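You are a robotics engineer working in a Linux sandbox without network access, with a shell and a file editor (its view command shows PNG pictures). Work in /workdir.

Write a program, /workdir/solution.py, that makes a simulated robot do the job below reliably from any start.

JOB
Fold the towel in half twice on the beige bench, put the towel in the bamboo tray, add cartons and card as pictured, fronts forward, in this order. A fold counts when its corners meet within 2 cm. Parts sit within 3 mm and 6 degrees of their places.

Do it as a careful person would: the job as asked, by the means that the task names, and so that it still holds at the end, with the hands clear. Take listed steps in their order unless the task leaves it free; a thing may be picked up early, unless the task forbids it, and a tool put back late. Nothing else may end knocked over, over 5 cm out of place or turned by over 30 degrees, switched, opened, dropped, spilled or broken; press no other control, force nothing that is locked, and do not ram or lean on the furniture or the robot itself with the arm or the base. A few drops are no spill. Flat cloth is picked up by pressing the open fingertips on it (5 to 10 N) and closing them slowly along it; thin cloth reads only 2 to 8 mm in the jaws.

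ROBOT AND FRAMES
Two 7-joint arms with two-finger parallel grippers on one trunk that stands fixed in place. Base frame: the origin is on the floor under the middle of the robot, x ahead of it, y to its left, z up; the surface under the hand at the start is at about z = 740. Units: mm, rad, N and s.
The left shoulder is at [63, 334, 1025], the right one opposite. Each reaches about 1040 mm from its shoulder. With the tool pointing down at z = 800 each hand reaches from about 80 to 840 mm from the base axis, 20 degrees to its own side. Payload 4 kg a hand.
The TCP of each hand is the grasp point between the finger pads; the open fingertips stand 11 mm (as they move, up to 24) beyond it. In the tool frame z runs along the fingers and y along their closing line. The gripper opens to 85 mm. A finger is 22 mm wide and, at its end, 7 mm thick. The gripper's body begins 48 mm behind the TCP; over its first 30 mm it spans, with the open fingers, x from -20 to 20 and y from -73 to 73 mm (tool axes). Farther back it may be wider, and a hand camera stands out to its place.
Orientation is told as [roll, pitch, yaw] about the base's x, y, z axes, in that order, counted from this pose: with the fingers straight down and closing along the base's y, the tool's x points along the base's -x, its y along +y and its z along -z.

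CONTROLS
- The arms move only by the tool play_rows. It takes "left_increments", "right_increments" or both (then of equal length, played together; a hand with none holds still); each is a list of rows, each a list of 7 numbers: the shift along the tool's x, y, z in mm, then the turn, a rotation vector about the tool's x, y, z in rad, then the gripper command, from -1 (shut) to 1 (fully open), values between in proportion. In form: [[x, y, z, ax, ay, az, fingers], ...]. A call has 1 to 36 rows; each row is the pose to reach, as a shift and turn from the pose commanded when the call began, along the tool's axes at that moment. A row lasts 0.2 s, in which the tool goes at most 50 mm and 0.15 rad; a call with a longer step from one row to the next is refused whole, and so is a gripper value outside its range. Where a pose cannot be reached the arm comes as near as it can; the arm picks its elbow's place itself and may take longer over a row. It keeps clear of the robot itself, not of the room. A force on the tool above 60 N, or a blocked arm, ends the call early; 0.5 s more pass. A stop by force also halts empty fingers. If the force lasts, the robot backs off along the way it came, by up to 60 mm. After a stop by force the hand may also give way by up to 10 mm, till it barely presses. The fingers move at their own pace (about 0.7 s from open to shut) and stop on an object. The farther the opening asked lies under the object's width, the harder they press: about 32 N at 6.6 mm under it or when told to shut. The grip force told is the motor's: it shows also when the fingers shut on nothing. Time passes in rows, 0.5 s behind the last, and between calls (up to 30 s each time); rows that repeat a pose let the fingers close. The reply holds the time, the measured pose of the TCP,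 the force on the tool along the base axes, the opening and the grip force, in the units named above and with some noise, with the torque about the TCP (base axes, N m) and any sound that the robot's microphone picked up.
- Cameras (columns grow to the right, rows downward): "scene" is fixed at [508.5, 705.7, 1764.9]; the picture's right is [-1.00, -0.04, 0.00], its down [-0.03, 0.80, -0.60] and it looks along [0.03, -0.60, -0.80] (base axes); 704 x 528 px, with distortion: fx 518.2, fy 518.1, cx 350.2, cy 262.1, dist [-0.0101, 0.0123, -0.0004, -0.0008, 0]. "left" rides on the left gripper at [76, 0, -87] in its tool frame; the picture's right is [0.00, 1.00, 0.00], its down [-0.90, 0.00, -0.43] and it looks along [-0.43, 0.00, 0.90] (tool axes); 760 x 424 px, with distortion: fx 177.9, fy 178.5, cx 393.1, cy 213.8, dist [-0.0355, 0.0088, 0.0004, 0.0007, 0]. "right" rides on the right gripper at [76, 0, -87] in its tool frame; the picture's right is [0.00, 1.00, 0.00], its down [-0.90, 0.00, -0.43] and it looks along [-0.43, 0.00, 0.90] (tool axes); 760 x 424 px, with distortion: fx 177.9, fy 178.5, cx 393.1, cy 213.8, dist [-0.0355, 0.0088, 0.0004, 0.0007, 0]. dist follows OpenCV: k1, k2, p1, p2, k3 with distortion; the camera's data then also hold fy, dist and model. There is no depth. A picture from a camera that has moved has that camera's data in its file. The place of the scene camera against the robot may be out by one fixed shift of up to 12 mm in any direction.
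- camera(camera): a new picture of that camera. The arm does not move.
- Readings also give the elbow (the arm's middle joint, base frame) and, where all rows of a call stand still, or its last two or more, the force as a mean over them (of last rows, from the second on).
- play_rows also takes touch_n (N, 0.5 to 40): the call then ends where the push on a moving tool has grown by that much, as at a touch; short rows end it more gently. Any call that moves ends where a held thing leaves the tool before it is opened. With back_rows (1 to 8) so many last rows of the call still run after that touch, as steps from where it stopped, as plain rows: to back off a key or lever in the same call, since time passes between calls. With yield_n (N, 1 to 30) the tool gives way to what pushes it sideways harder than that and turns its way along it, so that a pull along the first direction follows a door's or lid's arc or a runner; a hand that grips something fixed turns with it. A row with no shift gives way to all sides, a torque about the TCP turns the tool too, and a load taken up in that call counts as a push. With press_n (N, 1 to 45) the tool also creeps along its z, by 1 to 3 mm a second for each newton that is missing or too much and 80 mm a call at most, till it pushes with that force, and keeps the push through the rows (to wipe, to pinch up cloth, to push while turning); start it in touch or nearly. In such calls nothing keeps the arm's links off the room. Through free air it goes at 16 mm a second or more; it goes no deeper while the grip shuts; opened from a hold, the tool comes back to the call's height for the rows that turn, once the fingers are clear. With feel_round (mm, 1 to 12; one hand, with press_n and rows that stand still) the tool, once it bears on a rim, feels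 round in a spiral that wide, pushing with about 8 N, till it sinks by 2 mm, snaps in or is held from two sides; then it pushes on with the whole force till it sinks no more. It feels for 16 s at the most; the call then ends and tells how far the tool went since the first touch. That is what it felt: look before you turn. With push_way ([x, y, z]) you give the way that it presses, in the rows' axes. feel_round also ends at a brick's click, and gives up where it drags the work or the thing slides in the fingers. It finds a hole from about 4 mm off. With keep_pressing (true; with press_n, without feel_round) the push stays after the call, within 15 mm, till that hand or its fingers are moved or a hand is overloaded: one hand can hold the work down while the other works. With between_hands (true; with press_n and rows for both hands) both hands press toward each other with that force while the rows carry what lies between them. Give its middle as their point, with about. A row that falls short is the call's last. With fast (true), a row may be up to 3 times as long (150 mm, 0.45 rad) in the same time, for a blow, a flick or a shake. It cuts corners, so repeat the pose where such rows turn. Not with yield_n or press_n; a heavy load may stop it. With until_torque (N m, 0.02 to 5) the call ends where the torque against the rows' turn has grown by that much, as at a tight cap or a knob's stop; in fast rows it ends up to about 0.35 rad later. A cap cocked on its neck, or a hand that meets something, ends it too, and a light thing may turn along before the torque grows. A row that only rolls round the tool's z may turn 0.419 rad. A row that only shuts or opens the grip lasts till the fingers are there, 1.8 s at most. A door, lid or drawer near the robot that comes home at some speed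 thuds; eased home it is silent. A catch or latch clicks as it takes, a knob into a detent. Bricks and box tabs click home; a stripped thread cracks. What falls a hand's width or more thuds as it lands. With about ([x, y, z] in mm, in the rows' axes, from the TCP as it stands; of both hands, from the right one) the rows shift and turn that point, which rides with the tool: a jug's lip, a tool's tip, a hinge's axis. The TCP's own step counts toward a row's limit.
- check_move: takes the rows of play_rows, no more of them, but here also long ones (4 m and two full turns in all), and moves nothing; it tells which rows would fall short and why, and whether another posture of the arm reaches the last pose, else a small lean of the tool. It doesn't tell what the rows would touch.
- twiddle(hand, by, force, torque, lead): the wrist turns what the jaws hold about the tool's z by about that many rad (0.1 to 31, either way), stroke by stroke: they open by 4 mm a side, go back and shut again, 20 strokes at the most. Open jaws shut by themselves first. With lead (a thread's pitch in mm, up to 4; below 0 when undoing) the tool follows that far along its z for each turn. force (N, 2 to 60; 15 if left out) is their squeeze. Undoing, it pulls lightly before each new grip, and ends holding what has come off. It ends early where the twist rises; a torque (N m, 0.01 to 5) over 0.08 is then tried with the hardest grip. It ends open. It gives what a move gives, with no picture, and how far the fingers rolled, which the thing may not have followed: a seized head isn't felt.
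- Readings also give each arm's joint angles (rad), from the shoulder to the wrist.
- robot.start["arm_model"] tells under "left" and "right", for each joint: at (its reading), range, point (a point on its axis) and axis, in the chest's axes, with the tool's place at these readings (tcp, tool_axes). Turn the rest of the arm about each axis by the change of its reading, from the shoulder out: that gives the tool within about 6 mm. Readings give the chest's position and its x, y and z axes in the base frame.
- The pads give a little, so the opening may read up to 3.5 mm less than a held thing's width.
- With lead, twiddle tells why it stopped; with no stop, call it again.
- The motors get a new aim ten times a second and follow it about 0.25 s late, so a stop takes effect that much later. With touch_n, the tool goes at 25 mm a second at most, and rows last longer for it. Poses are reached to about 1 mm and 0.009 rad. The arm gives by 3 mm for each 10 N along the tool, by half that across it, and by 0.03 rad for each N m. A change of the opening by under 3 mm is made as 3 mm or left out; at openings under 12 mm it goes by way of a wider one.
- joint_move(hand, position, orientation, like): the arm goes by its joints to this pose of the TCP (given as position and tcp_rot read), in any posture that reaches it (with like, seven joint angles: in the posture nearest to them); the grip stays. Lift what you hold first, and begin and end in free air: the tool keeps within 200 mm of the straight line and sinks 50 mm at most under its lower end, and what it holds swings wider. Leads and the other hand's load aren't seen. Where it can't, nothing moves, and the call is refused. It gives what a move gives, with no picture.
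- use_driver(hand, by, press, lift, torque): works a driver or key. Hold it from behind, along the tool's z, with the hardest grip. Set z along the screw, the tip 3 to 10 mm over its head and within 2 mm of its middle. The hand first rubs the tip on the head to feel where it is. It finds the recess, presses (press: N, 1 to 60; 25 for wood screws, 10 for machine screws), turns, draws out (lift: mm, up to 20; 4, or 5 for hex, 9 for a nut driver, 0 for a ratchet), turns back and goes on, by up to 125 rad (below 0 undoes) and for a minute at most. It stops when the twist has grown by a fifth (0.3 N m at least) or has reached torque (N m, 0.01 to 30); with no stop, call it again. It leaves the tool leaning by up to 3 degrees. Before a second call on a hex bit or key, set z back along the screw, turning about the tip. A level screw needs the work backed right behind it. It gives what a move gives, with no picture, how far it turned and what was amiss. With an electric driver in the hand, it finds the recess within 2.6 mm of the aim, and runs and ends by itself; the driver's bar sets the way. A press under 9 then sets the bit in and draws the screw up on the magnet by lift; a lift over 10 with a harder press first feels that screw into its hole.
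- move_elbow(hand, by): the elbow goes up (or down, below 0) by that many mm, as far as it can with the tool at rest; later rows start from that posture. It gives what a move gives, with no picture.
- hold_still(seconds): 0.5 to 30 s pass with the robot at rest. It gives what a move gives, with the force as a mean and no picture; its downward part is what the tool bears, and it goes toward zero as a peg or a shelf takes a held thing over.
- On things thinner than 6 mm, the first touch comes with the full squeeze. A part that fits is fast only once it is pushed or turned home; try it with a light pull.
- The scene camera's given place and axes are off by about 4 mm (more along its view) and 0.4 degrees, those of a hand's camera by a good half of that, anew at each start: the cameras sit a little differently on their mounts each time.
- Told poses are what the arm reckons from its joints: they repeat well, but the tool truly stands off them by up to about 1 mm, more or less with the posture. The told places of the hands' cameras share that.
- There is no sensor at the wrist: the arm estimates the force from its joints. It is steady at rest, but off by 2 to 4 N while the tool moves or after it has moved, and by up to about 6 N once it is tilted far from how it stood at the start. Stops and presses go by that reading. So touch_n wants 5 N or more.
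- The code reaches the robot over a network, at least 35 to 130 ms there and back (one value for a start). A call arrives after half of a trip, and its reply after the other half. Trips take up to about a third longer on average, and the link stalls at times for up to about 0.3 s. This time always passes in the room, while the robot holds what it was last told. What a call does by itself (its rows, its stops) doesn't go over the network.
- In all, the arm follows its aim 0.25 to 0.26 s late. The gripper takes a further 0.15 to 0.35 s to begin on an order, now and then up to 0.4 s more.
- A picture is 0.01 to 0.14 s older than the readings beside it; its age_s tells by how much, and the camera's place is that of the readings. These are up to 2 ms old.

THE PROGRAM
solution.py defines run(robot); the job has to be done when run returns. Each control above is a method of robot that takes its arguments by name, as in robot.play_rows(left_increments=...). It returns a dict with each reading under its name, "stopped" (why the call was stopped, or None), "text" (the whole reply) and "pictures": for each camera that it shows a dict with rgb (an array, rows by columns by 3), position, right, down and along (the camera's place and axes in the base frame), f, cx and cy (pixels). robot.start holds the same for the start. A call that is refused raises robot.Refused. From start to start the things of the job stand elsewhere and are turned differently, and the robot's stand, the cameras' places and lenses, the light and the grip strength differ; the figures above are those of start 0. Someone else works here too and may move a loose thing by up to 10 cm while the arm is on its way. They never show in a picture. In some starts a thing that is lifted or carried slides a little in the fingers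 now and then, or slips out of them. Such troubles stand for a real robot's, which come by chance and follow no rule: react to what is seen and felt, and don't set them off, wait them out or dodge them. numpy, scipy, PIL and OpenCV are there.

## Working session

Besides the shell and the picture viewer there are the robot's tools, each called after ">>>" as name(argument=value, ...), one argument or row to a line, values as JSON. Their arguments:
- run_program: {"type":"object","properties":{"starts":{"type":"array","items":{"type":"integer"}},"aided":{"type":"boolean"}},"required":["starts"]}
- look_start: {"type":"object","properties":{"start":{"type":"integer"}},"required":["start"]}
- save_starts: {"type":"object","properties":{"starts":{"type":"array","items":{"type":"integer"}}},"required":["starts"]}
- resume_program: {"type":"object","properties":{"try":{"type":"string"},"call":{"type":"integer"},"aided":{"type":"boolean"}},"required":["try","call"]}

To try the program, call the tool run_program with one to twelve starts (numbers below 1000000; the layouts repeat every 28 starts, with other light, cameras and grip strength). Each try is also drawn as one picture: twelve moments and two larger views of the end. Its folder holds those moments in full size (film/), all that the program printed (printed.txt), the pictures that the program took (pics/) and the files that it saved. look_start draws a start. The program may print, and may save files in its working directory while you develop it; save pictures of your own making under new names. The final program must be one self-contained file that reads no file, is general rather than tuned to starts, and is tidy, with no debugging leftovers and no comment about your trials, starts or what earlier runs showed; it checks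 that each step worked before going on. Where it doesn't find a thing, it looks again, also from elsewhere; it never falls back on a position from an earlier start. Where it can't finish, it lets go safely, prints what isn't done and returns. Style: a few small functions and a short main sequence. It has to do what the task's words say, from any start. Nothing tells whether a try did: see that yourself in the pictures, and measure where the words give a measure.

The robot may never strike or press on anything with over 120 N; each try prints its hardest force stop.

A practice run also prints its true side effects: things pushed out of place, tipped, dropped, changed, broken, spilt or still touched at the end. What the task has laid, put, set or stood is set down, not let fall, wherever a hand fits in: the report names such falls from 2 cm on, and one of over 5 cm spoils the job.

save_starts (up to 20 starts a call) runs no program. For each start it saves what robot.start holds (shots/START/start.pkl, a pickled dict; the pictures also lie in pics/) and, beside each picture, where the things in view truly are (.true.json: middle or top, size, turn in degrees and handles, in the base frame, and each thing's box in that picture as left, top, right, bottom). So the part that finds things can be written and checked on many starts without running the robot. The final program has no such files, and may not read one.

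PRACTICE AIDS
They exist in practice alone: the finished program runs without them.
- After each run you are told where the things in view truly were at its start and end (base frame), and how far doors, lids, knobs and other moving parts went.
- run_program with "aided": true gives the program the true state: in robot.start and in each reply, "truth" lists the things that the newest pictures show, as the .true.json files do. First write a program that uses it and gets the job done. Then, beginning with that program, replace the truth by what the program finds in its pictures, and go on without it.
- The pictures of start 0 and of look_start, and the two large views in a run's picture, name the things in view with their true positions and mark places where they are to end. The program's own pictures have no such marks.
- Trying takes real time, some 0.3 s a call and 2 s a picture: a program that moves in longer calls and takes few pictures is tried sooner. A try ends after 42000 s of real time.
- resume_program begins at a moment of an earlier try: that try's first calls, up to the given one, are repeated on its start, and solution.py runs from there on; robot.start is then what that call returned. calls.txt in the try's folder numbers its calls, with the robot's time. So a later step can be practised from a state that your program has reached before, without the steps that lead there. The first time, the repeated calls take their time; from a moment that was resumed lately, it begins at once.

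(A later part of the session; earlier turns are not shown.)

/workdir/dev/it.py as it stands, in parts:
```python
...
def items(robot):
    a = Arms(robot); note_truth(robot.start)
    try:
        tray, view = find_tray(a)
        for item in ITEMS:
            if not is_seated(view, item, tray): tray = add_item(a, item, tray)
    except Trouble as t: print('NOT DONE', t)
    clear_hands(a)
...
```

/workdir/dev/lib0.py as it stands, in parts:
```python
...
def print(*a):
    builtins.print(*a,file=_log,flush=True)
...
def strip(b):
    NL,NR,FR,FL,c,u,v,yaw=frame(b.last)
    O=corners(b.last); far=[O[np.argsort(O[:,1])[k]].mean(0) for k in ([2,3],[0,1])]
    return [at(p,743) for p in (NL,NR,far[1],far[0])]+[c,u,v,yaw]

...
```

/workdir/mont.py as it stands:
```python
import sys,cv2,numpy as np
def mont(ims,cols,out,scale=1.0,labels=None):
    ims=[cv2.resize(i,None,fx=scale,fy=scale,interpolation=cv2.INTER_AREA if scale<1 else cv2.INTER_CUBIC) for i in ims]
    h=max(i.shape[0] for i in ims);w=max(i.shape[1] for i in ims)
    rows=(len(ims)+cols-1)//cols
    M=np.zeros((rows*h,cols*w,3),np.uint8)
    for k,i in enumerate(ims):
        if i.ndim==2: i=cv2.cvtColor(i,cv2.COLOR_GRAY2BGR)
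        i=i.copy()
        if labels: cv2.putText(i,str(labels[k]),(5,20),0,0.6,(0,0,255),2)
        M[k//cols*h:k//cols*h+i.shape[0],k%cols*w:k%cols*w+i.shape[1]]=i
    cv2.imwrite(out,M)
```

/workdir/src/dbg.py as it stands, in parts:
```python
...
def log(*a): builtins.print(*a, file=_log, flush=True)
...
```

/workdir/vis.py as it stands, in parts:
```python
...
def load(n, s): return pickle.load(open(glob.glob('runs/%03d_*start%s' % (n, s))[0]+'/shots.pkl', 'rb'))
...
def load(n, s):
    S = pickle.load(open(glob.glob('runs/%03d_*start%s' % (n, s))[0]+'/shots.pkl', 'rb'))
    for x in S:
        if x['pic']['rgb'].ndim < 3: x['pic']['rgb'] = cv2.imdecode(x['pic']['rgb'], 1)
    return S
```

```bash
cd /workdir; python3 - <<'E'
import glob,re,ast,numpy as np
rows=[]
for f in sorted(glob.glob('runs/05[89]_*/log.txt')+glob.glob('runs/060_*/log.txt')):
    L=[l.strip() for l in open(f) if l.startswith('GAP')]
    b=None;bs=None;t=None;ts=None;nb=0
    for l in L:
        m=re.match(r'GAP (fold2|tray) (\d+) rel (\[.*\]\])',l)
        if m:
            v=(int(m[2]),np.array(ast.literal_eval(m[3])))
            if m[1]=='fold2': b=v;nb+=1
            elif t is None: t=v
        m=re.match(r'GAP step (\d+)',l)
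        if m:
            if t is None: bs=int(m[1])
            elif ts is None: ts=int(m[1])
    if b and t: rows.append((f[5:17],nb,b[0],bs,b[1][1,:2].tolist(),b[1][2,:2].tolist(),t[0],ts,t[1][1,:2].tolist(),t[1][2,:2].tolist(),t[1][3,:2].tolist()))
for r in sorted(rows,key=lambda r:r[3]): print(*r)
E
```

```text
058_start681 1 22 3 [-6, 12] [-11, 19] 15 4 [-11, 2] [-13, 8] [-2, 2]
058_start689 1 21 3 [-3, 12] [-9, 19] 12 4 [-6, 1] [-7, 6] [4, 2]
059_start709 1 16 3 [-8, 7] [-10, 13] 13 3 [-7, 4] [-3, 8] [6, 3]
059_start714 1 14 3 [-6, 6] [-9, 11] 13 4 [-7, 2] [-2, 5] [6, 2]
060_start798 1 10 4 [4, 4] [-1, 10] 9 6 [1, 2] [5, 8] [7, 6]
059_start705 1 21 5 [-11, 10] [-13, 16] 9 8 [-5, -3] [-1, 4] [3, 2]
058_start687 1 15 6 [1, 5] [-5, 14] 12 12 [1, -5] [1, 7] [7, 3]
059_start708 1 14 6 [2, 3] [-4, 13] 10 10 [3, -2] [2, 8] [5, 4]
060_start789 1 15 6 [3, 5] [-5, 14] 14 14 [3, -11] [1, 3] [7, 1]
060_start714 1 12 7 [-5, -1] [-4, 8] 13 10 [-2, -6] [4, 4] [8, 3]
060_start799 1 11 7 [2, -2] [1, 5] 14 12 [3, -11] [5, -2] [8, 2]
059_start715 1 12 9 [5, 1] [0, 12] 14 13 [10, -9] [7, 5] [8, 3]
059_start716 1 14 9 [2, 2] [-8, 12] 13 12 [1, -5] [-2, 8] [5, 6]
059_start719 2 13 9 [5, 0] [-2, 10] 14 14 [8, -10] [3, 3] [11, 2]
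060_start826 1 11 9 [3, -4] [0, 7] 15 16 [3, -9] [4, 6] [6, 5]
060_start770 2 16 10 [5, -2] [-6, 9] 20 17 [9, -12] [-2, 5] [4, 2]
058_start686 1 14 11 [8, -2] [1, 10] 15 16 [8, -12] [6, 3] [8, 2]
058_start690 2 13 11 [2, -1] [-4, 10] 14 13 [1, -8] [-1, 6] [6, 2]
058_start691 2 13 11 [5, -4] [1, 8] 13 14 [2, -10] [3, 3] [8, 1]
059_start743 1 14 11 [2, -2] [-6, 10] 16 15 [3, -14] [-1, 1] [5, 0]
058_start680 2 14 12 [4, -6] [-1, 7] 14 14 [5, -11] [3, 3] [7, 3]
059_start687 1 16 12 [2, -3] [-5, 11] 17 15 [8, -15] [3, 1] [7, 1]
060_start761 1 14 12 [2, -7] [-2, 6] 16 16 [4, -14] [4, 1] [7, 2]
058_start684 1 13 13 [4, -6] [2, 7] 13 12 [5, -11] [5, 2] [8, 0]
059_start717 1 15 13 [2, -5] [-6, 8] 15 13 [3, -11] [-1, 3] [3, 2]
060_start771 1 16 13 [1, -4] [-6, 10] 20 17 [7, -19] [4, -2] [9, -1]
058_start682 1 14 14 [6, -7] [3, 7] 14 15 [6, -10] [4, 4] [6, 4]
058_start683 1 15 14 [3, -4] [-2, 10] 15 14 [6, -10] [3, 5] [8, 1]
058_start685 2 14 14 [2, -5] [1, 9] 14 12 [2, -5] [1, 9] [6, 8]
058_start688 1 15 14 [3, -4] [-3, 10] 14 14 [4, -9] [1, 5] [6, 3]
```

```bash
cd /workdir; cp dev/d_towel_v10.py src/d_towel.py; cat src/[a-f]_*.py > solution.py; python3 - <<'E'
import ast,re
s=open('solution.py').read(); t=ast.parse(s)
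names=[n.name for n in ast.walk(t) if isinstance(n,(ast.FunctionDef,ast.ClassDef))]+[x.id for n in t.body if isinstance(n,ast.Assign) for x in ast.walk(n.targets[0]) if isinstance(x,ast.Name)]
print('unused',[n for n in names if len(re.findall(r'\b'+n+r'\b',s))<2])
print(len(s.splitlines()),'lines; longest fn',max((n.end_lineno-n.lineno+1,n.name) for n in ast.walk(t) if isinstance(n,ast.FunctionDef)))
print([l for l in s.splitlines() if re.search(r'truth|open\(|pickle|debug|trial|start \d',l)])
E
cat runs/051_start100[0-4]/printed.txt | sort | uniq -c | head; cat judge.py
```

```text
unused ['run']
1122 lines; longest fn (26, 'add_item')
[]
import sys,re,glob,ast,numpy as np
def things(line):
    T={}
    for p in line.split('mm): ',1)[1].split('; '):
        m=re.match(r'(.*?) (middle|top) (\[[^]]*\])(.*)',p)
        if m: T[m[1]+(' top' if m[2]=='top' else '')]=(np.array(ast.literal_eval(m[3])),m[4])
    return T
def yaw(s): return float(re.search(r'turned (-?[\d.]+)',s)[1])
for line in sys.stdin:
    if line.startswith('start'): print(line[:150].strip())
    if line.startswith('truly, at the end'):
        T=things(line); O=np.array(ast.literal_eval(re.search(r'corners (\[\[.*\]\])',T['towel'][1])[1]))
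        t,ty=T['bamboo tray top'][0],yaw(T['bamboo tray top'][1]); a=np.radians(ty+90); R=np.array([[np.cos(a),-np.sin(a)],[np.sin(a),np.cos(a)]])
        out=['gap %.1f'%max(np.linalg.norm(p[:2]-q[:2]) for p in O for q in O),'towel',((T['towel'][0]-t)[:2]@R).round().tolist()]
        for n,s in (('large wash carton',(137,-50)),('small cream carton',(137,42)),('price card',(-118,0))):
            out+=[n[:5],(((T[n][0]-t)[:2]@R-s).round(1).tolist(),T[n][0][2],yaw(T[n][1])-ty) if n in T else None]
        print('   ',*out)
```

>>> run_program(
  starts=[1100,1101,1102,1103,1104,1105,1106,1107,1108,1109,1110,1111],
  aided=false,
)

```text
start 1100: the program ran to its end; ended at 265 s after 159 calls; force stops 0; side effects: none; picture: runs/065_start1100/film.png
truly, at the start (base frame, mm): towel middle [609.0, 125.0, 743.0], its own corners [[422.0, 245.0, 745.0], [487.0, -62.0, 743.0], [798.0, 7.0, 743.0], [731.0, 312.0, 743.0]], 100% lying open; beige bench top [765.0, -30.0, 740.0], turned -90.0 degrees; bamboo tray top [523.0, -252.0, 745.0], turned -90.0 degrees; price card middle [487.0, -408.0, 776.0], turned 180.0 degrees; small cream carton middle [753.0, -345.0, 785.0], turned -110.0 degrees; large wash carton middle [617.0, -409.0, 807.0], turned -164.0 degrees; price card rest middle [487.0, -408.0, 751.0], turned 180.0 degrees; bamboo tray middle [544.0, -252.0, 755.0], turned -90.0 degrees; header card middle [765.0, -689.0, 841.0], turned 0.0 degrees; lane divider middle [765.0, -730.0, 798.0], turned 0.0 degrees
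truly, at the end (base frame, mm): towel middle [525.0, -249.0, 757.0], its own corners [[600.0, -175.0, 748.0], [603.0, -184.0, 766.0], [593.0, -168.0, 760.0], [604.0, -171.0, 753.0]], 26% lying open; beige bench top [765.0, -30.0, 740.0], turned -90.0 degrees; bamboo tray top [523.0, -252.0, 745.0], turned -90.0 degrees; price card middle [406.0, -251.0, 777.0], turned -90.0 degrees; small cream carton middle [659.0, -211.0, 791.0], turned -90.0 degrees; large wash carton middle [660.0, -302.0, 813.0], turned -90.0 degrees; price card rest middle [487.0, -407.0, 751.0], turned -180.0 degrees; bamboo tray middle [544.0, -252.0, 755.0], turned -90.0 degrees

start 1101: the program ran to its end; ended at 366 s after 203 calls; force stops 0; side effects: none; picture: runs/065_start1101/film.png
truly, at the start (base frame, mm): towel middle [494.0, 117.0, 743.0], its own corners [[324.0, 259.0, 745.0], [350.0, -53.0, 743.0], [667.0, -24.0, 743.0], [638.0, 287.0, 743.0]], 100% lying open; beige bench top [665.0, -80.0, 740.0], turned -90.0 degrees; bamboo tray top [423.0, -302.0, 745.0], turned -90.0 degrees; price card middle [329.0, -455.0, 776.0], turned -166.0 degrees; small cream carton middle [513.0, -485.0, 785.0], turned -134.0 degrees; large wash carton middle [638.0, -426.0, 807.0], turned 122.0 degrees; price card rest middle [329.0, -455.0, 751.0], turned -166.0 degrees; bamboo tray middle [444.0, -302.0, 755.0], turned -90.0 degrees; header card middle [665.0, -739.0, 841.0], turned 0.0 degrees
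truly, at the end (base frame, mm): towel middle [421.0, -301.0, 757.0], its own corners [[493.0, -222.0, 748.0], [492.0, -236.0, 767.0], [495.0, -228.0, 759.0], [499.0, -219.0, 753.0]], 26% lying open; beige bench top [665.0, -80.0, 740.0], turned -90.0 degrees; bamboo tray top [423.0, -302.0, 745.0], turned -90.0 degrees; price card middle [305.0, -303.0, 777.0], turned -90.0 degrees; small cream carton middle [561.0, -261.0, 791.0], turned -90.0 degrees; large wash carton middle [562.0, -352.0, 813.0], turned -90.0 degrees; price card rest middle [330.0, -456.0, 751.0], turned -167.0 degrees; bamboo tray middle [444.0, -302.0, 755.0], turned -90.0 degrees; header card middle [665.0, -739.0, 841.0], turned 0.0 degrees

start 1102: the program ran to its end; ended at 271 s after 164 calls; force stops 0; side effects: none; picture: runs/065_start1102/film.png
truly, at the start (base frame, mm): towel middle [507.0, 238.0, 743.0], its own corners [[329.0, 371.0, 745.0], [373.0, 60.0, 743.0], [687.0, 107.0, 743.0], [641.0, 416.0, 743.0]], 100% lying open; beige bench top [665.0, 120.0, 740.0], turned -90.0 degrees; bamboo tray top [423.0, -102.0, 745.0], turned -90.0 degrees; price card middle [335.0, -291.0, 776.0], turned 174.0 degrees; small cream carton middle [667.0, -275.0, 785.0], turned 3.0 degrees; large wash carton middle [585.0, -337.0, 807.0], turned 108.0 degrees; bamboo tray middle [444.0, -102.0, 755.0], turned -90.0 degrees; new bud box middle [580.0, -685.0, 778.0], turned -86.0 degrees
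truly, at the end (base frame, mm): towel middle [423.0, -101.0, 757.0], its own corners [[491.0, -21.0, 748.0], [497.0, -35.0, 767.0], [494.0, -20.0, 760.0], [501.0, -21.0, 752.0]], 26% lying open; beige bench top [665.0, 120.0, 740.0], turned -90.0 degrees; price card middle [305.0, -101.0, 777.0], turned -90.0 degrees; small cream carton middle [559.0, -61.0, 791.0], turned -90.0 degrees; large wash carton middle [559.0, -152.0, 813.0], turned -90.0 degrees; header card middle [665.0, -539.0, 841.0], turned 0.0 degrees; price card rest middle [335.0, -290.0, 751.0], turned 176.0 degrees; new bud box middle [580.0, -685.0, 778.0], turned -86.0 degrees; lane divider middle [665.0, -580.0, 798.0], turned 0.0 degrees; card rest middle [665.0, -560.0, 755.0], turned 0.0 degrees; new bud box middle [668.0, -685.0, 778.0], turned 93.0 degrees

start 1103: the program ran to its end; ended at 238 s after 138 calls; force stops 0; side effects: none; picture: runs/065_start1103/film.png
truly, at the start (base frame, mm): towel middle [515.0, 68.0, 743.0], its own corners [[356.0, 223.0, 745.0], [359.0, -91.0, 743.0], [677.0, -85.0, 743.0], [672.0, 227.0, 743.0]], 100% lying open; beige bench top [715.0, -80.0, 740.0], turned -90.0 degrees; bamboo tray top [473.0, -302.0, 745.0], turned -90.0 degrees; price card middle [369.0, -469.0, 776.0], turned 176.0 degrees; small cream carton middle [708.0, -384.0, 785.0], turned 146.0 degrees; large wash carton middle [447.0, -531.0, 807.0], turned -180.0 degrees; price card rest middle [369.0, -469.0, 751.0], turned 176.0 degrees; header card middle [715.0, -739.0, 841.0], turned 0.0 degrees; bamboo tray middle [494.0, -302.0, 755.0], turned -90.0 degrees; lane divider middle [715.0, -780.0, 798.0], turned 0.0 degrees; card rest middle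 [715.0, -760.0, 755.0], turned 0.0 degrees; new bud box middle [630.0, -885.0, 778.0], turned -86.0 degrees; new bud box middle [718.0, -885.0, 778.0], turned 93.0 degrees
truly, at the end (base frame, mm): towel middle [472.0, -300.0, 757.0], its own corners [[544.0, -220.0, 748.0], [547.0, -234.0, 766.0], [543.0, -219.0, 760.0], [550.0, -221.0, 753.0]], 25% lying open; bamboo tray top [473.0, -302.0, 745.0], turned -90.0 degrees; price card middle [355.0, -303.0, 777.0], turned -90.0 degrees; small cream carton middle [610.0, -260.0, 791.0], turned -90.0 degrees; large wash carton middle [610.0, -352.0, 813.0], turned -90.0 degrees; price card rest middle [369.0, -468.0, 751.0], turned 177.0 degrees; bamboo tray middle [494.0, -302.0, 755.0], turned -90.0 degrees; header card middle [715.0, -739.0, 841.0], turned 0.0 degrees

start 1104: the program ran to its end; ended at 272 s after 147 calls; force stops 0; side effects: none; picture: runs/065_start1104/film.png
truly, at the start (base frame, mm): towel middle [493.0, 146.0, 743.0], its own corners [[363.0, 326.0, 745.0], [312.0, 16.0, 743.0], [627.0, -33.0, 743.0], [675.0, 276.0, 743.0]], 100% lying open; beige bench top [665.0, -30.0, 740.0], turned -90.0 degrees; bamboo tray top [423.0, -252.0, 745.0], turned -90.0 degrees; price card middle [341.0, -418.0, 776.0], turned -166.0 degrees; small cream carton middle [630.0, -483.0, 785.0], turned 64.0 degrees; large wash carton middle [448.0, -439.0, 807.0], turned 95.0 degrees; price card rest middle [341.0, -418.0, 751.0], turned -166.0 degrees; bamboo tray middle [444.0, -252.0, 755.0], turned -90.0 degrees; header card middle [665.0, -689.0, 841.0], turned 0.0 degrees; leaflet middle [803.0, -136.0, 873.0], turned -89.0 degrees
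truly, at the end (base frame, mm): towel middle [423.0, -252.0, 757.0], its own corners [[494.0, -177.0, 748.0], [491.0, -181.0, 766.0], [496.0, -170.0, 759.0], [502.0, -172.0, 752.0]], 26% lying open; bamboo tray top [423.0, -252.0, 745.0], turned -90.0 degrees; price card middle [304.0, -252.0, 777.0], turned -90.0 degrees; small cream carton middle [559.0, -209.0, 791.0], turned -90.0 degrees; large wash carton middle [560.0, -303.0, 813.0], turned -90.0 degrees; price card rest middle [341.0, -418.0, 751.0], turned -168.0 degrees; header card middle [665.0, -689.0, 841.0], turned 0.0 degrees; bamboo tray middle [444.0, -252.0, 755.0], turned -90.0 degrees; lane divider middle [665.0, -730.0, 798.0], turned 0.0 degrees; card rest middle [665.0, -710.0, 755.0], turned 0.0 degrees

start 1105: the program ran to its end; ended at 241 s after 137 calls; force stops 0; side effects: none; picture: runs/065_start1105/film.png
truly, at the start (base frame, mm): towel middle [494.0, 181.0, 743.0], its own corners [[354.0, 353.0, 745.0], [321.0, 41.0, 743.0], [638.0, 10.0, 743.0], [668.0, 321.0, 743.0]], 100% lying open; beige bench top [665.0, 70.0, 740.0], turned -90.0 degrees; bamboo tray top [423.0, -152.0, 745.0], turned -90.0 degrees; price card middle [344.0, -312.0, 776.0], turned -177.0 degrees; small cream carton middle [633.0, -309.0, 785.0], turned -91.0 degrees; large wash carton middle [457.0, -330.0, 807.0], turned 172.0 degrees; price card rest middle [344.0, -312.0, 751.0], turned -177.0 degrees; header card middle [665.0, -589.0, 841.0], turned 0.0 degrees; bamboo tray middle [444.0, -152.0, 755.0], turned -90.0 degrees; card rest middle [665.0, -610.0, 755.0], turned 0.0 degrees; new bud box middle [580.0, -735.0, 778.0], turned -86.0 degrees
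truly, at the end (base frame, mm): towel middle [420.0, -148.0, 757.0], its own corners [[489.0, -72.0, 748.0], [494.0, -79.0, 766.0], [494.0, -67.0, 759.0], [494.0, -69.0, 753.0]], 26% lying open; beige bench top [665.0, 70.0, 740.0], turned -90.0 degrees; bamboo tray top [423.0, -152.0, 745.0], turned -90.0 degrees; price card middle [305.0, -152.0, 777.0], turned -90.0 degrees; small cream carton middle [559.0, -110.0, 791.0], turned -90.0 degrees; large wash carton middle [559.0, -203.0, 813.0], turned -90.0 degrees; header card middle [665.0, -589.0, 841.0], turned 0.0 degrees; price card rest middle [344.0, -312.0, 751.0], turned -175.0 degrees; new bud box middle [580.0, -735.0, 778.0], turned -86.0 degrees; card rest middle [665.0, -610.0, 755.0], turned 0.0 degrees; new bud box middle [668.0, -735.0, 778.0], turned 93.0 degrees

start 1106: the program ran to its end; ended at 293 s after 164 calls; force stops 0; side effects: none; picture: runs/065_start1106/film.png
truly, at the start (base frame, mm): towel middle [747.0, 225.0, 743.0], its own corners [[573.0, 363.0, 745.0], [608.0, 51.0, 743.0], [923.0, 88.0, 743.0], [887.0, 399.0, 743.0]], 100% lying open; beige bench top [865.0, 70.0, 740.0], turned -90.0 degrees; bamboo tray top [623.0, -152.0, 745.0], turned -90.0 degrees; price card middle [521.0, -297.0, 776.0], turned -176.0 degrees; small cream carton middle [690.0, -331.0, 785.0], turned 152.0 degrees; large wash carton middle [504.0, -381.0, 807.0], turned 176.0 degrees; bamboo tray middle [644.0, -152.0, 755.0], turned -90.0 degrees
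truly, at the end (base frame, mm): towel middle [616.0, -139.0, 757.0], its own corners [[683.0, -59.0, 748.0], [693.0, -72.0, 766.0], [688.0, -56.0, 759.0], [691.0, -57.0, 753.0]], 26% lying open; beige bench top [865.0, 70.0, 740.0], turned -90.0 degrees; bamboo tray top [623.0, -152.0, 745.0], turned -90.0 degrees; price card middle [506.0, -153.0, 777.0], turned -90.0 degrees; small cream carton middle [760.0, -109.0, 791.0], turned -90.0 degrees; large wash carton middle [759.0, -202.0, 813.0], turned -90.0 degrees; price card rest middle [521.0, -296.0, 751.0], turned -175.0 degrees

start 1107: the program ran to its end; ended at 249 s after 148 calls; force stops 0; side effects: none; picture: runs/065_start1107/film.png
truly, at the start (base frame, mm): towel middle [677.0, 185.0, 743.0], its own corners [[532.0, 354.0, 745.0], [508.0, 41.0, 743.0], [825.0, 18.0, 743.0], [847.0, 330.0, 743.0]], 100% lying open; beige bench top [865.0, 20.0, 740.0], turned -90.0 degrees; bamboo tray top [623.0, -202.0, 745.0], turned -90.0 degrees; price card middle [544.0, -380.0, 776.0], turned -177.0 degrees; small cream carton middle [765.0, -378.0, 785.0], turned -124.0 degrees; large wash carton middle [665.0, -380.0, 807.0], turned -45.0 degrees; price card rest middle [544.0, -380.0, 751.0], turned -177.0 degrees; bamboo tray middle [644.0, -202.0, 755.0], turned -90.0 degrees
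truly, at the end (base frame, mm): towel middle [619.0, -201.0, 757.0], its own corners [[695.0, -131.0, 748.0], [697.0, -137.0, 767.0], [697.0, -124.0, 759.0], [700.0, -126.0, 753.0]], 26% lying open; beige bench top [865.0, 20.0, 740.0], turned -90.0 degrees; bamboo tray top [623.0, -202.0, 745.0], turned -90.0 degrees; price card middle [505.0, -202.0, 777.0], turned -90.0 degrees; small cream carton middle [760.0, -159.0, 791.0], turned -90.0 degrees; large wash carton middle [761.0, -251.0, 813.0], turned -90.0 degrees; price card rest middle [544.0, -380.0, 751.0], turned -178.0 degrees

start 1108: the program ran to its end; ended at 358 s after 213 calls; force stops 0; side effects: none; picture: runs/065_start1108/film.png
truly, at the start (base frame, mm): towel middle [487.0, 307.0, 743.0], its own corners [[293.0, 415.0, 745.0], [377.0, 113.0, 743.0], [683.0, 201.0, 743.0], [597.0, 501.0, 743.0]], 100% lying open; beige bench top [665.0, 120.0, 740.0], turned -90.0 degrees; bamboo tray top [423.0, -102.0, 745.0], turned -90.0 degrees; price card middle [314.0, -299.0, 776.0], turned 179.0 degrees; small cream carton middle [660.0, -176.0, 785.0], turned -142.0 degrees; large wash carton middle [526.0, -267.0, 807.0], turned 1.0 degrees; bamboo tray middle [444.0, -102.0, 755.0], turned -90.0 degrees; price card rest middle [314.0, -299.0, 751.0], turned 179.0 degrees; header card middle [665.0, -539.0, 841.0], turned 0.0 degrees; lane divider middle [665.0, -580.0, 798.0], turned 0.0 degrees
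truly, at the end (base frame, mm): towel middle [422.0, -99.0, 758.0], its own corners [[494.0, -27.0, 748.0], [500.0, -32.0, 766.0], [502.0, -23.0, 759.0], [502.0, -27.0, 753.0]], 26% lying open; beige bench top [665.0, 120.0, 740.0], turned -90.0 degrees; price card middle [304.0, -103.0, 777.0], turned -90.0 degrees; small cream carton middle [561.0, -59.0, 791.0], turned -90.0 degrees; large wash carton middle [561.0, -152.0, 813.0], turned -90.0 degrees; header card middle [665.0, -539.0, 841.0], turned 0.0 degrees; price card rest middle [314.0, -298.0, 751.0], turned 180.0 degrees; new bud box middle [580.0, -685.0, 778.0], turned -86.0 degrees; lane divider middle [665.0, -580.0, 798.0], turned 0.0 degrees; card rest middle [665.0, -560.0, 755.0], turned 0.0 degrees; new bud box middle [668.0, -685.0, 778.0], turned 93.0 degrees

start 1109: the program ran to its end; ended at 282 s after 155 calls; force stops 0; side effects: none; picture: runs/065_start1109/film.png
truly, at the start (base frame, mm): towel middle [606.0, 210.0, 743.0], its own corners [[485.0, 396.0, 745.0], [419.0, 89.0, 743.0], [730.0, 25.0, 743.0], [794.0, 331.0, 743.0]], 100% lying open; beige bench top [765.0, 70.0, 740.0], turned -90.0 degrees; bamboo tray top [523.0, -152.0, 745.0], turned -90.0 degrees; price card middle [428.0, -338.0, 776.0], turned 175.0 degrees; small cream carton middle [555.0, -330.0, 785.0], turned 86.0 degrees; large wash carton middle [639.0, -322.0, 807.0], turned 101.0 degrees; new bud box middle [680.0, -735.0, 778.0], turned -86.0 degrees; bamboo tray middle [544.0, -152.0, 755.0], turned -90.0 degrees; price card rest middle [428.0, -338.0, 751.0], turned 175.0 degrees
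truly, at the end (base frame, mm): towel middle [526.0, -144.0, 757.0], its own corners [[597.0, -67.0, 748.0], [601.0, -77.0, 767.0], [601.0, -66.0, 759.0], [603.0, -67.0, 753.0]], 26% lying open; beige bench top [765.0, 70.0, 740.0], turned -90.0 degrees; bamboo tray top [523.0, -152.0, 745.0], turned -90.0 degrees; price card middle [405.0, -152.0, 777.0], turned -90.0 degrees; small cream carton middle [659.0, -110.0, 791.0], turned -90.0 degrees; large wash carton middle [660.0, -202.0, 813.0], turned -90.0 degrees; price card rest middle [428.0, -339.0, 751.0], turned 174.0 degrees; header card middle [765.0, -589.0, 841.0], turned 0.0 degrees; new bud box middle [680.0, -735.0, 778.0], turned -86.0 degrees

start 1110: the program ran to its end; ended at 281 s after 151 calls; force stops 0; side effects: none; picture: runs/065_start1110/film.png
truly, at the start (base frame, mm): towel middle [516.0, 166.0, 743.0], its own corners [[350.0, 314.0, 745.0], [367.0, 0.0, 743.0], [684.0, 20.0, 743.0], [665.0, 332.0, 743.0]], 100% lying open; beige bench top [715.0, 70.0, 740.0], turned -90.0 degrees; bamboo tray top [473.0, -152.0, 745.0], turned -90.0 degrees; price card middle [388.0, -304.0, 776.0], turned -175.0 degrees; small cream carton middle [583.0, -331.0, 785.0], turned 16.0 degrees; large wash carton middle [489.0, -341.0, 807.0], turned 11.0 degrees; price card rest middle [388.0, -304.0, 751.0], turned -175.0 degrees; bamboo tray middle [494.0, -152.0, 755.0], turned -90.0 degrees
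truly, at the end (base frame, mm): towel middle [475.0, -151.0, 757.0], its own corners [[546.0, -72.0, 748.0], [544.0, -82.0, 767.0], [545.0, -69.0, 760.0], [554.0, -71.0, 753.0]], 26% lying open; beige bench top [715.0, 70.0, 740.0], turned -90.0 degrees; bamboo tray top [473.0, -152.0, 745.0], turned -90.0 degrees; price card middle [355.0, -153.0, 777.0], turned -90.0 degrees; small cream carton middle [610.0, -110.0, 791.0], turned -90.0 degrees; price card rest middle [388.0, -304.0, 751.0], turned -173.0 degrees; header card middle [715.0, -589.0, 841.0], turned 0.0 degrees; new bud box middle [630.0, -735.0, 778.0], turned -86.0 degrees; lane divider middle [715.0, -630.0, 798.0], turned 0.0 degrees; card rest middle [715.0, -610.0, 755.0], turned 0.0 degrees

start 1111: the program ran to its end; ended at 245 s after 140 calls; force stops 0; side effects: none; picture: runs/065_start1111/film.png
truly, at the start (base frame, mm): towel middle [540.0, 141.0, 743.0], its own corners [[372.0, 287.0, 745.0], [393.0, -26.0, 743.0], [710.0, -3.0, 743.0], [688.0, 309.0, 743.0]], 100% lying open; beige bench top [715.0, -30.0, 740.0], turned -90.0 degrees; bamboo tray top [473.0, -252.0, 745.0], turned -90.0 degrees; price card middle [424.0, -411.0, 776.0], turned 173.0 degrees; small cream carton middle [551.0, -434.0, 785.0], turned -160.0 degrees; large wash carton middle [384.0, -480.0, 807.0], turned 98.0 degrees; price card rest middle [424.0, -411.0, 751.0], turned 173.0 degrees; bamboo tray middle [494.0, -252.0, 755.0], turned -90.0 degrees; header card middle [715.0, -689.0, 841.0], turned 0.0 degrees
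truly, at the end (base frame, mm): towel middle [474.0, -249.0, 758.0], its own corners [[552.0, -185.0, 748.0], [553.0, -179.0, 767.0], [555.0, -175.0, 759.0], [558.0, -180.0, 753.0]], 26% lying open; bamboo tray top [473.0, -252.0, 745.0], turned -90.0 degrees; price card middle [356.0, -252.0, 777.0], turned -90.0 degrees; small cream carton middle [611.0, -210.0, 791.0], turned -90.0 degrees; large wash carton middle [609.0, -302.0, 813.0], turned -90.0 degrees; price card rest middle [424.0, -411.0, 751.0], turned 172.0 degrees; bamboo tray middle [493.0, -252.0, 755.0], turned -90.0 degrees; header card middle [715.0, -689.0, 841.0], turned 0.0 degrees
```

```bash
cd /workdir; cp solution.py dev/final_065.py; for s in $(seq 1100 1111); do echo "$s: $(cat runs/065_start$s/printed.txt | head -5)"; done; ls runs/065_start1110 runs/065_start1110/film runs/065_start1110/pics | head -70
python3 - <<'E'
import numpy as np
D={1100:((523,-252),[[600,-175],[603,-184],[593,-168],[604,-171]],(406,-251),(659,-211),(660,-302)),
1101:((423,-302),[[493,-222],[492,-236],[495,-228],[499,-219]],(305,-303),(561,-261),(562,-352)),
1102:((423,-102),[[491,-21],[497,-35],[494,-20],[501,-21]],(305,-101),(559,-61),(559,-152)),
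1103:((473,-302),[[544,-220],[547,-234],[543,-219],[550,-221]],(355,-303),(610,-260),(610,-352)),
1104:((423,-252),[[494,-177],[491,-181],[496,-170],[502,-172]],(304,-252),(559,-209),(560,-303)),
1105:((423,-152),[[489,-72],[494,-79],[494,-67],[494,-69]],(305,-152),(559,-110),(559,-203)),
1106:((623,-152),[[683,-59],[693,-72],[688,-56],[691,-57]],(506,-153),(760,-109),(759,-202)),
1107:((623,-202),[[695,-131],[697,-137],[697,-124],[700,-126]],(505,-202),(760,-159),(761,-251)),
1108:((423,-102),[[494,-27],[500,-32],[502,-23],[502,-27]],(304,-103),(561,-59),(561,-152)),
1109:((523,-152),[[597,-67],[601,-77],[601,-66],[603,-67]],(405,-152),(659,-110),(660,-202)),
1110:((473,-152),[[546,-72],[544,-82],[545,-69],[554,-71]],(355,-153),(610,-110),None),
1111:((473,-252),[[552,-185],[553,-179],[555,-175],[558,-180]],(356,-252),(611,-210),(609,-302))}
for s,(t,O,c,p,b) in D.items():
    O=np.array(O,float)
    print(s,'gap %.1f'%max(np.linalg.norm(u-v) for u in O for v in O),[None if q is None else round(float(np.linalg.norm(np.array(q)-t-r)),1) for q,r in ((b,(137,-50)),(p,(137,42)),(c,(-118,0)))])
E
```

```text
1100: 
1101: 
1102: 
1103: 
1104: 
1105: 
1106: 
1107: 
1108: 
1109: 
1110: 
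1111: 
runs/065_start1110:
calls.txt
film
film.png
pics
printed.txt
solution.py

runs/065_start1110/film:
00_0s.png
01_19s.png
02_43s.png
03_68s.png
04_85s.png
05_102s.png
06_115s.png
07_139s.png
08_172s.png
09_203s.png
10_243s.png
11_281s.png

runs/065_start1110/pics:
000_left.json
000_left.png
000_right.json
000_right.png
000_scene.json
000_scene.png
011_right.json
011_right.png
013_right.json
013_right.png
016_left.json
016_left.png
018_left.json
018_left.png
019_right.json
019_right.png
035_left.json
035_left.png
038_left.json
038_left.png
046_left.json
046_left.png
054_left.json
054_left.png
068_left.json
068_left.png
072_right.json
072_right.png
081_right.json
081_right.png
093_right.json
093_right.png
098_right.json
098_right.png
100_right.json
100_right.png
104_right.json
104_right.png
110_right.json
110_right.png
113_right.json
113_right.png
116_right.json
116_right.png
118_right.json
118_right.png
120_right.json
1100 gap 18.9 [0.0, 1.4, 1.4]
1101 gap 18.4 [2.0, 1.4, 1.0]
1102 gap 15.3 [1.0, 1.4, 1.0]
1103 gap 15.5 [0.0, 0.0, 1.0]
1104 gap 14.2 [1.0, 1.4, 1.0]
1105 gap 12.0 [1.4, 1.0, 0.0]
1106 gap 16.8 [1.0, 1.0, 1.4]
1107 gap 13.0 [1.4, 1.0, 0.0]
1108 gap 9.2 [1.0, 1.4, 1.4]
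1109 gap 11.0 [0.0, 1.0, 0.0]
1110 gap 14.9 [None, 0.0, 1.0]
1111 gap 10.4 [1.0, 1.0, 1.0]
```

View /workdir/runs/065_start1110/film.png

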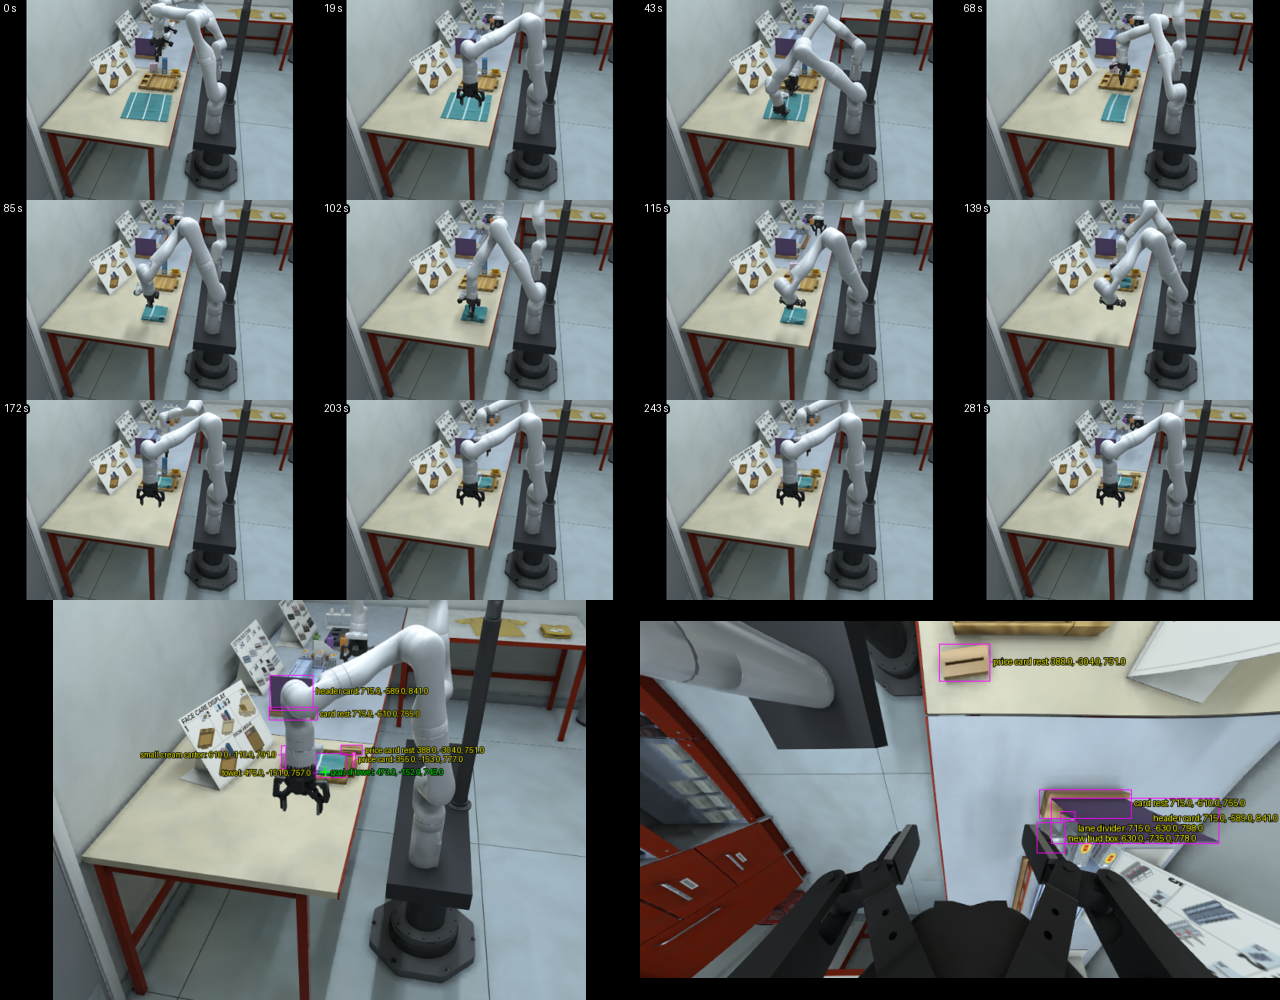

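```bash
cd /workdir; cat > fin.py <<'E'
import sys,glob,cv2
from mont import *
r=sys.argv[1]; A=[];B=[];lab=[]
for d in sorted(glob.glob('runs/%s_*'%r)):
    A.append(cv2.imread(sorted(glob.glob(d+'/pics/*_right.png'))[-1])[35:235,270:570]); lab.append(d[-4:])
    B.append(cv2.imread(sorted(glob.glob(d+'/pics/*_left.png'))[-1])[20:290,260:530])
mont(A,4,'v/end.png',1.6,lab); mont(B,4,'v/bench.png',1.5,lab)
E
python3 fin.py 065; for s in 1101 1108 1100 1102; do echo $s; ls runs/065_start$s/pics/*.png | sed 's/.*\///; s/.png//; s/_right/r/; s/_left/l/' | paste -sd' '; done; head -3 runs/065_start1101/calls.txt
```

```text
1101
000l 000r 000_scene 011r 013r 016l 018l 021l 022r 037l 040l 047l 055l 059r 068r 080r 085r 087r 090r 095r 101r 104r 106r 113r 114r 124r 127r 129r 136r 140r 148r 150r 152r 154r 157r 159r 161r 167r 169r 171r 173r 178r 180r 182r 184r 189r 192r 194r 196r 198r 201r 205r 207r 210r 212r 217r 219r 221r 224r 226r 230r
1108
000l 000r 000_scene 011r 013r 016l 018l 019r 035l 038l 045l 053l 068l 082l 086r 094r 106r 111r 113r 115r 121r 122r 128r 130r 132r 135r 137r 143r 145r 147r 149r 151r 155r 159r 161r 163r 165r 171r 176r 179r 181r 183r 186r 191r 193r 195r 197r 199r 203r 207r 209r 211r 214r 216r 218r 220r 223r 228r 230r 232r 234r 236r 239r 243r
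1100
000l 000r 000_scene 011r 013r 016l 018l 020l 021r 037l 040l 042l 050l 058l 071l 075r 083r 095r 100r 102r 104r 110r 112r 114r 116r 119r 122r 127r 129r 131r 133r 139r 141r 143r 146r 150r 152r 154r 157r 162r 164r 167r 169r 171r 173r 175r 177r 182r
1102
000l 000r 000_scene 011r 013r 016l 018l 019r 035l 037l 040l 047l 055l 070l 074r 084r 097r 102r 104r 106r 109r 114r 117r 119r 121r 123r 125r 130r 132r 134r 136r 142r 144r 146r 148r 150r 154r 158r 160r 162r 165r 170r 172r 174r 177r 179r 182r 186r
1 0.8 s play_rows
2 1.6 s play_rows
3 6.8 s play_rows
```

View /workdir/v/end.png

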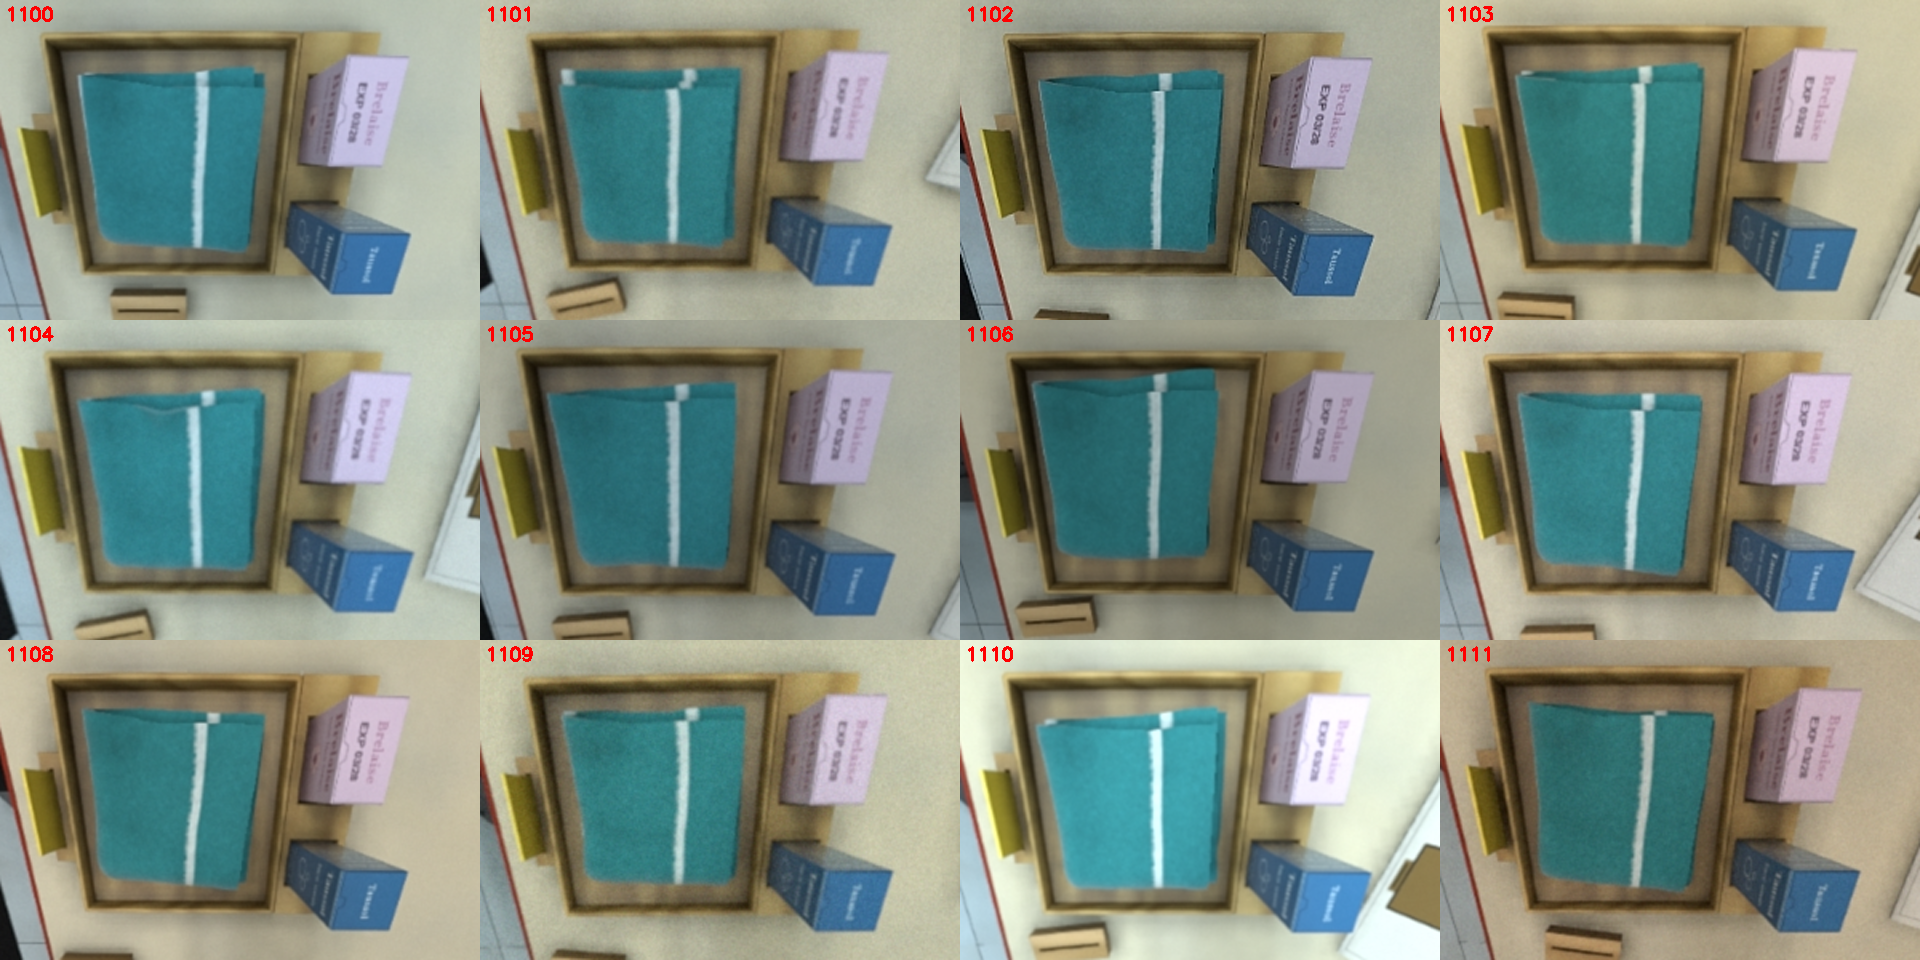

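View /workdir/v/bench.png

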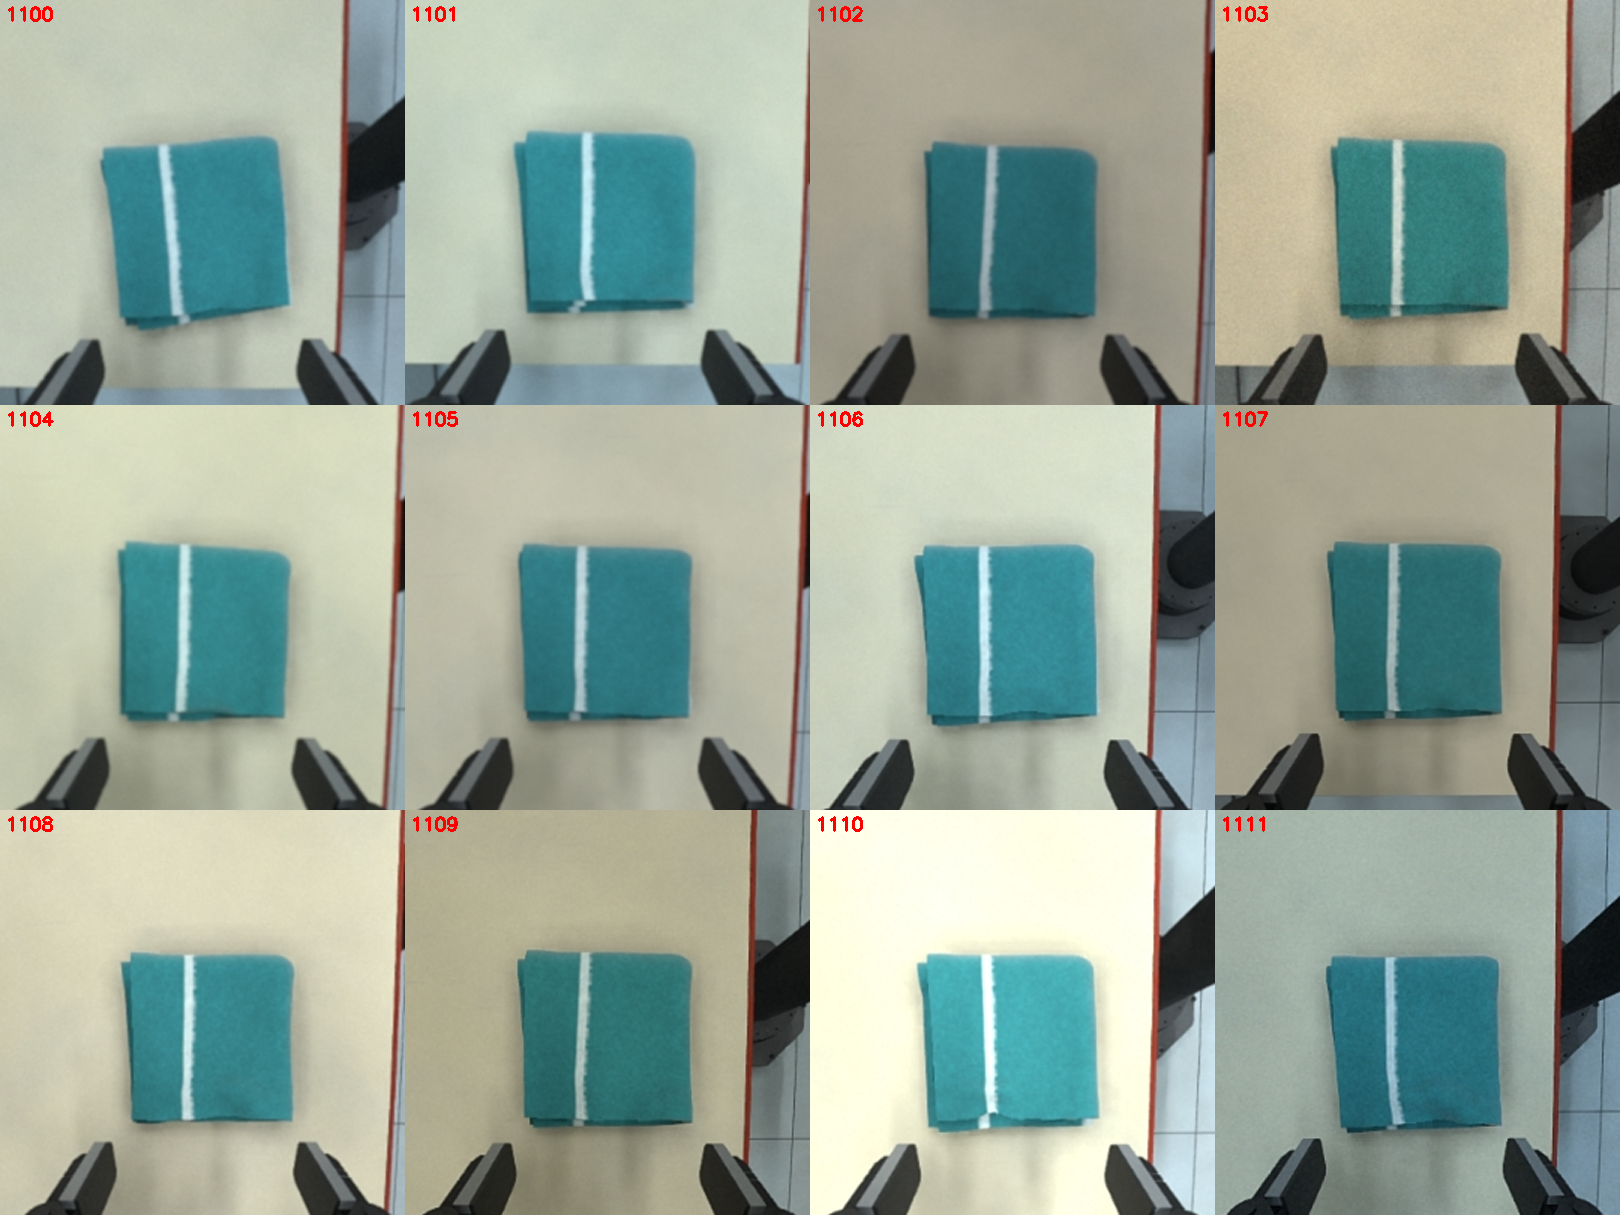

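```bash
cd /workdir; python3 - <<'E'
import glob,cv2,json
from mont import *
for s,lo,hi in ((1101,85,206),(1108,111,224)):
    F=[f for f in sorted(glob.glob('runs/065_start%d/pics/*_right.png'%s)) if lo<=int(f.split('/')[-1][:3])<=hi]
    ims=[cv2.imread(f)[70:370,240:550] for f in F]
    lab=['%s z%d'%(f.split('/')[-1][:3],json.load(open(f[:-3]+'json'))['position'][2]) for f in F]
    mont(ims,8,'v/s%d.png'%s,0.75,lab)
E
```

```text
(no output)
```

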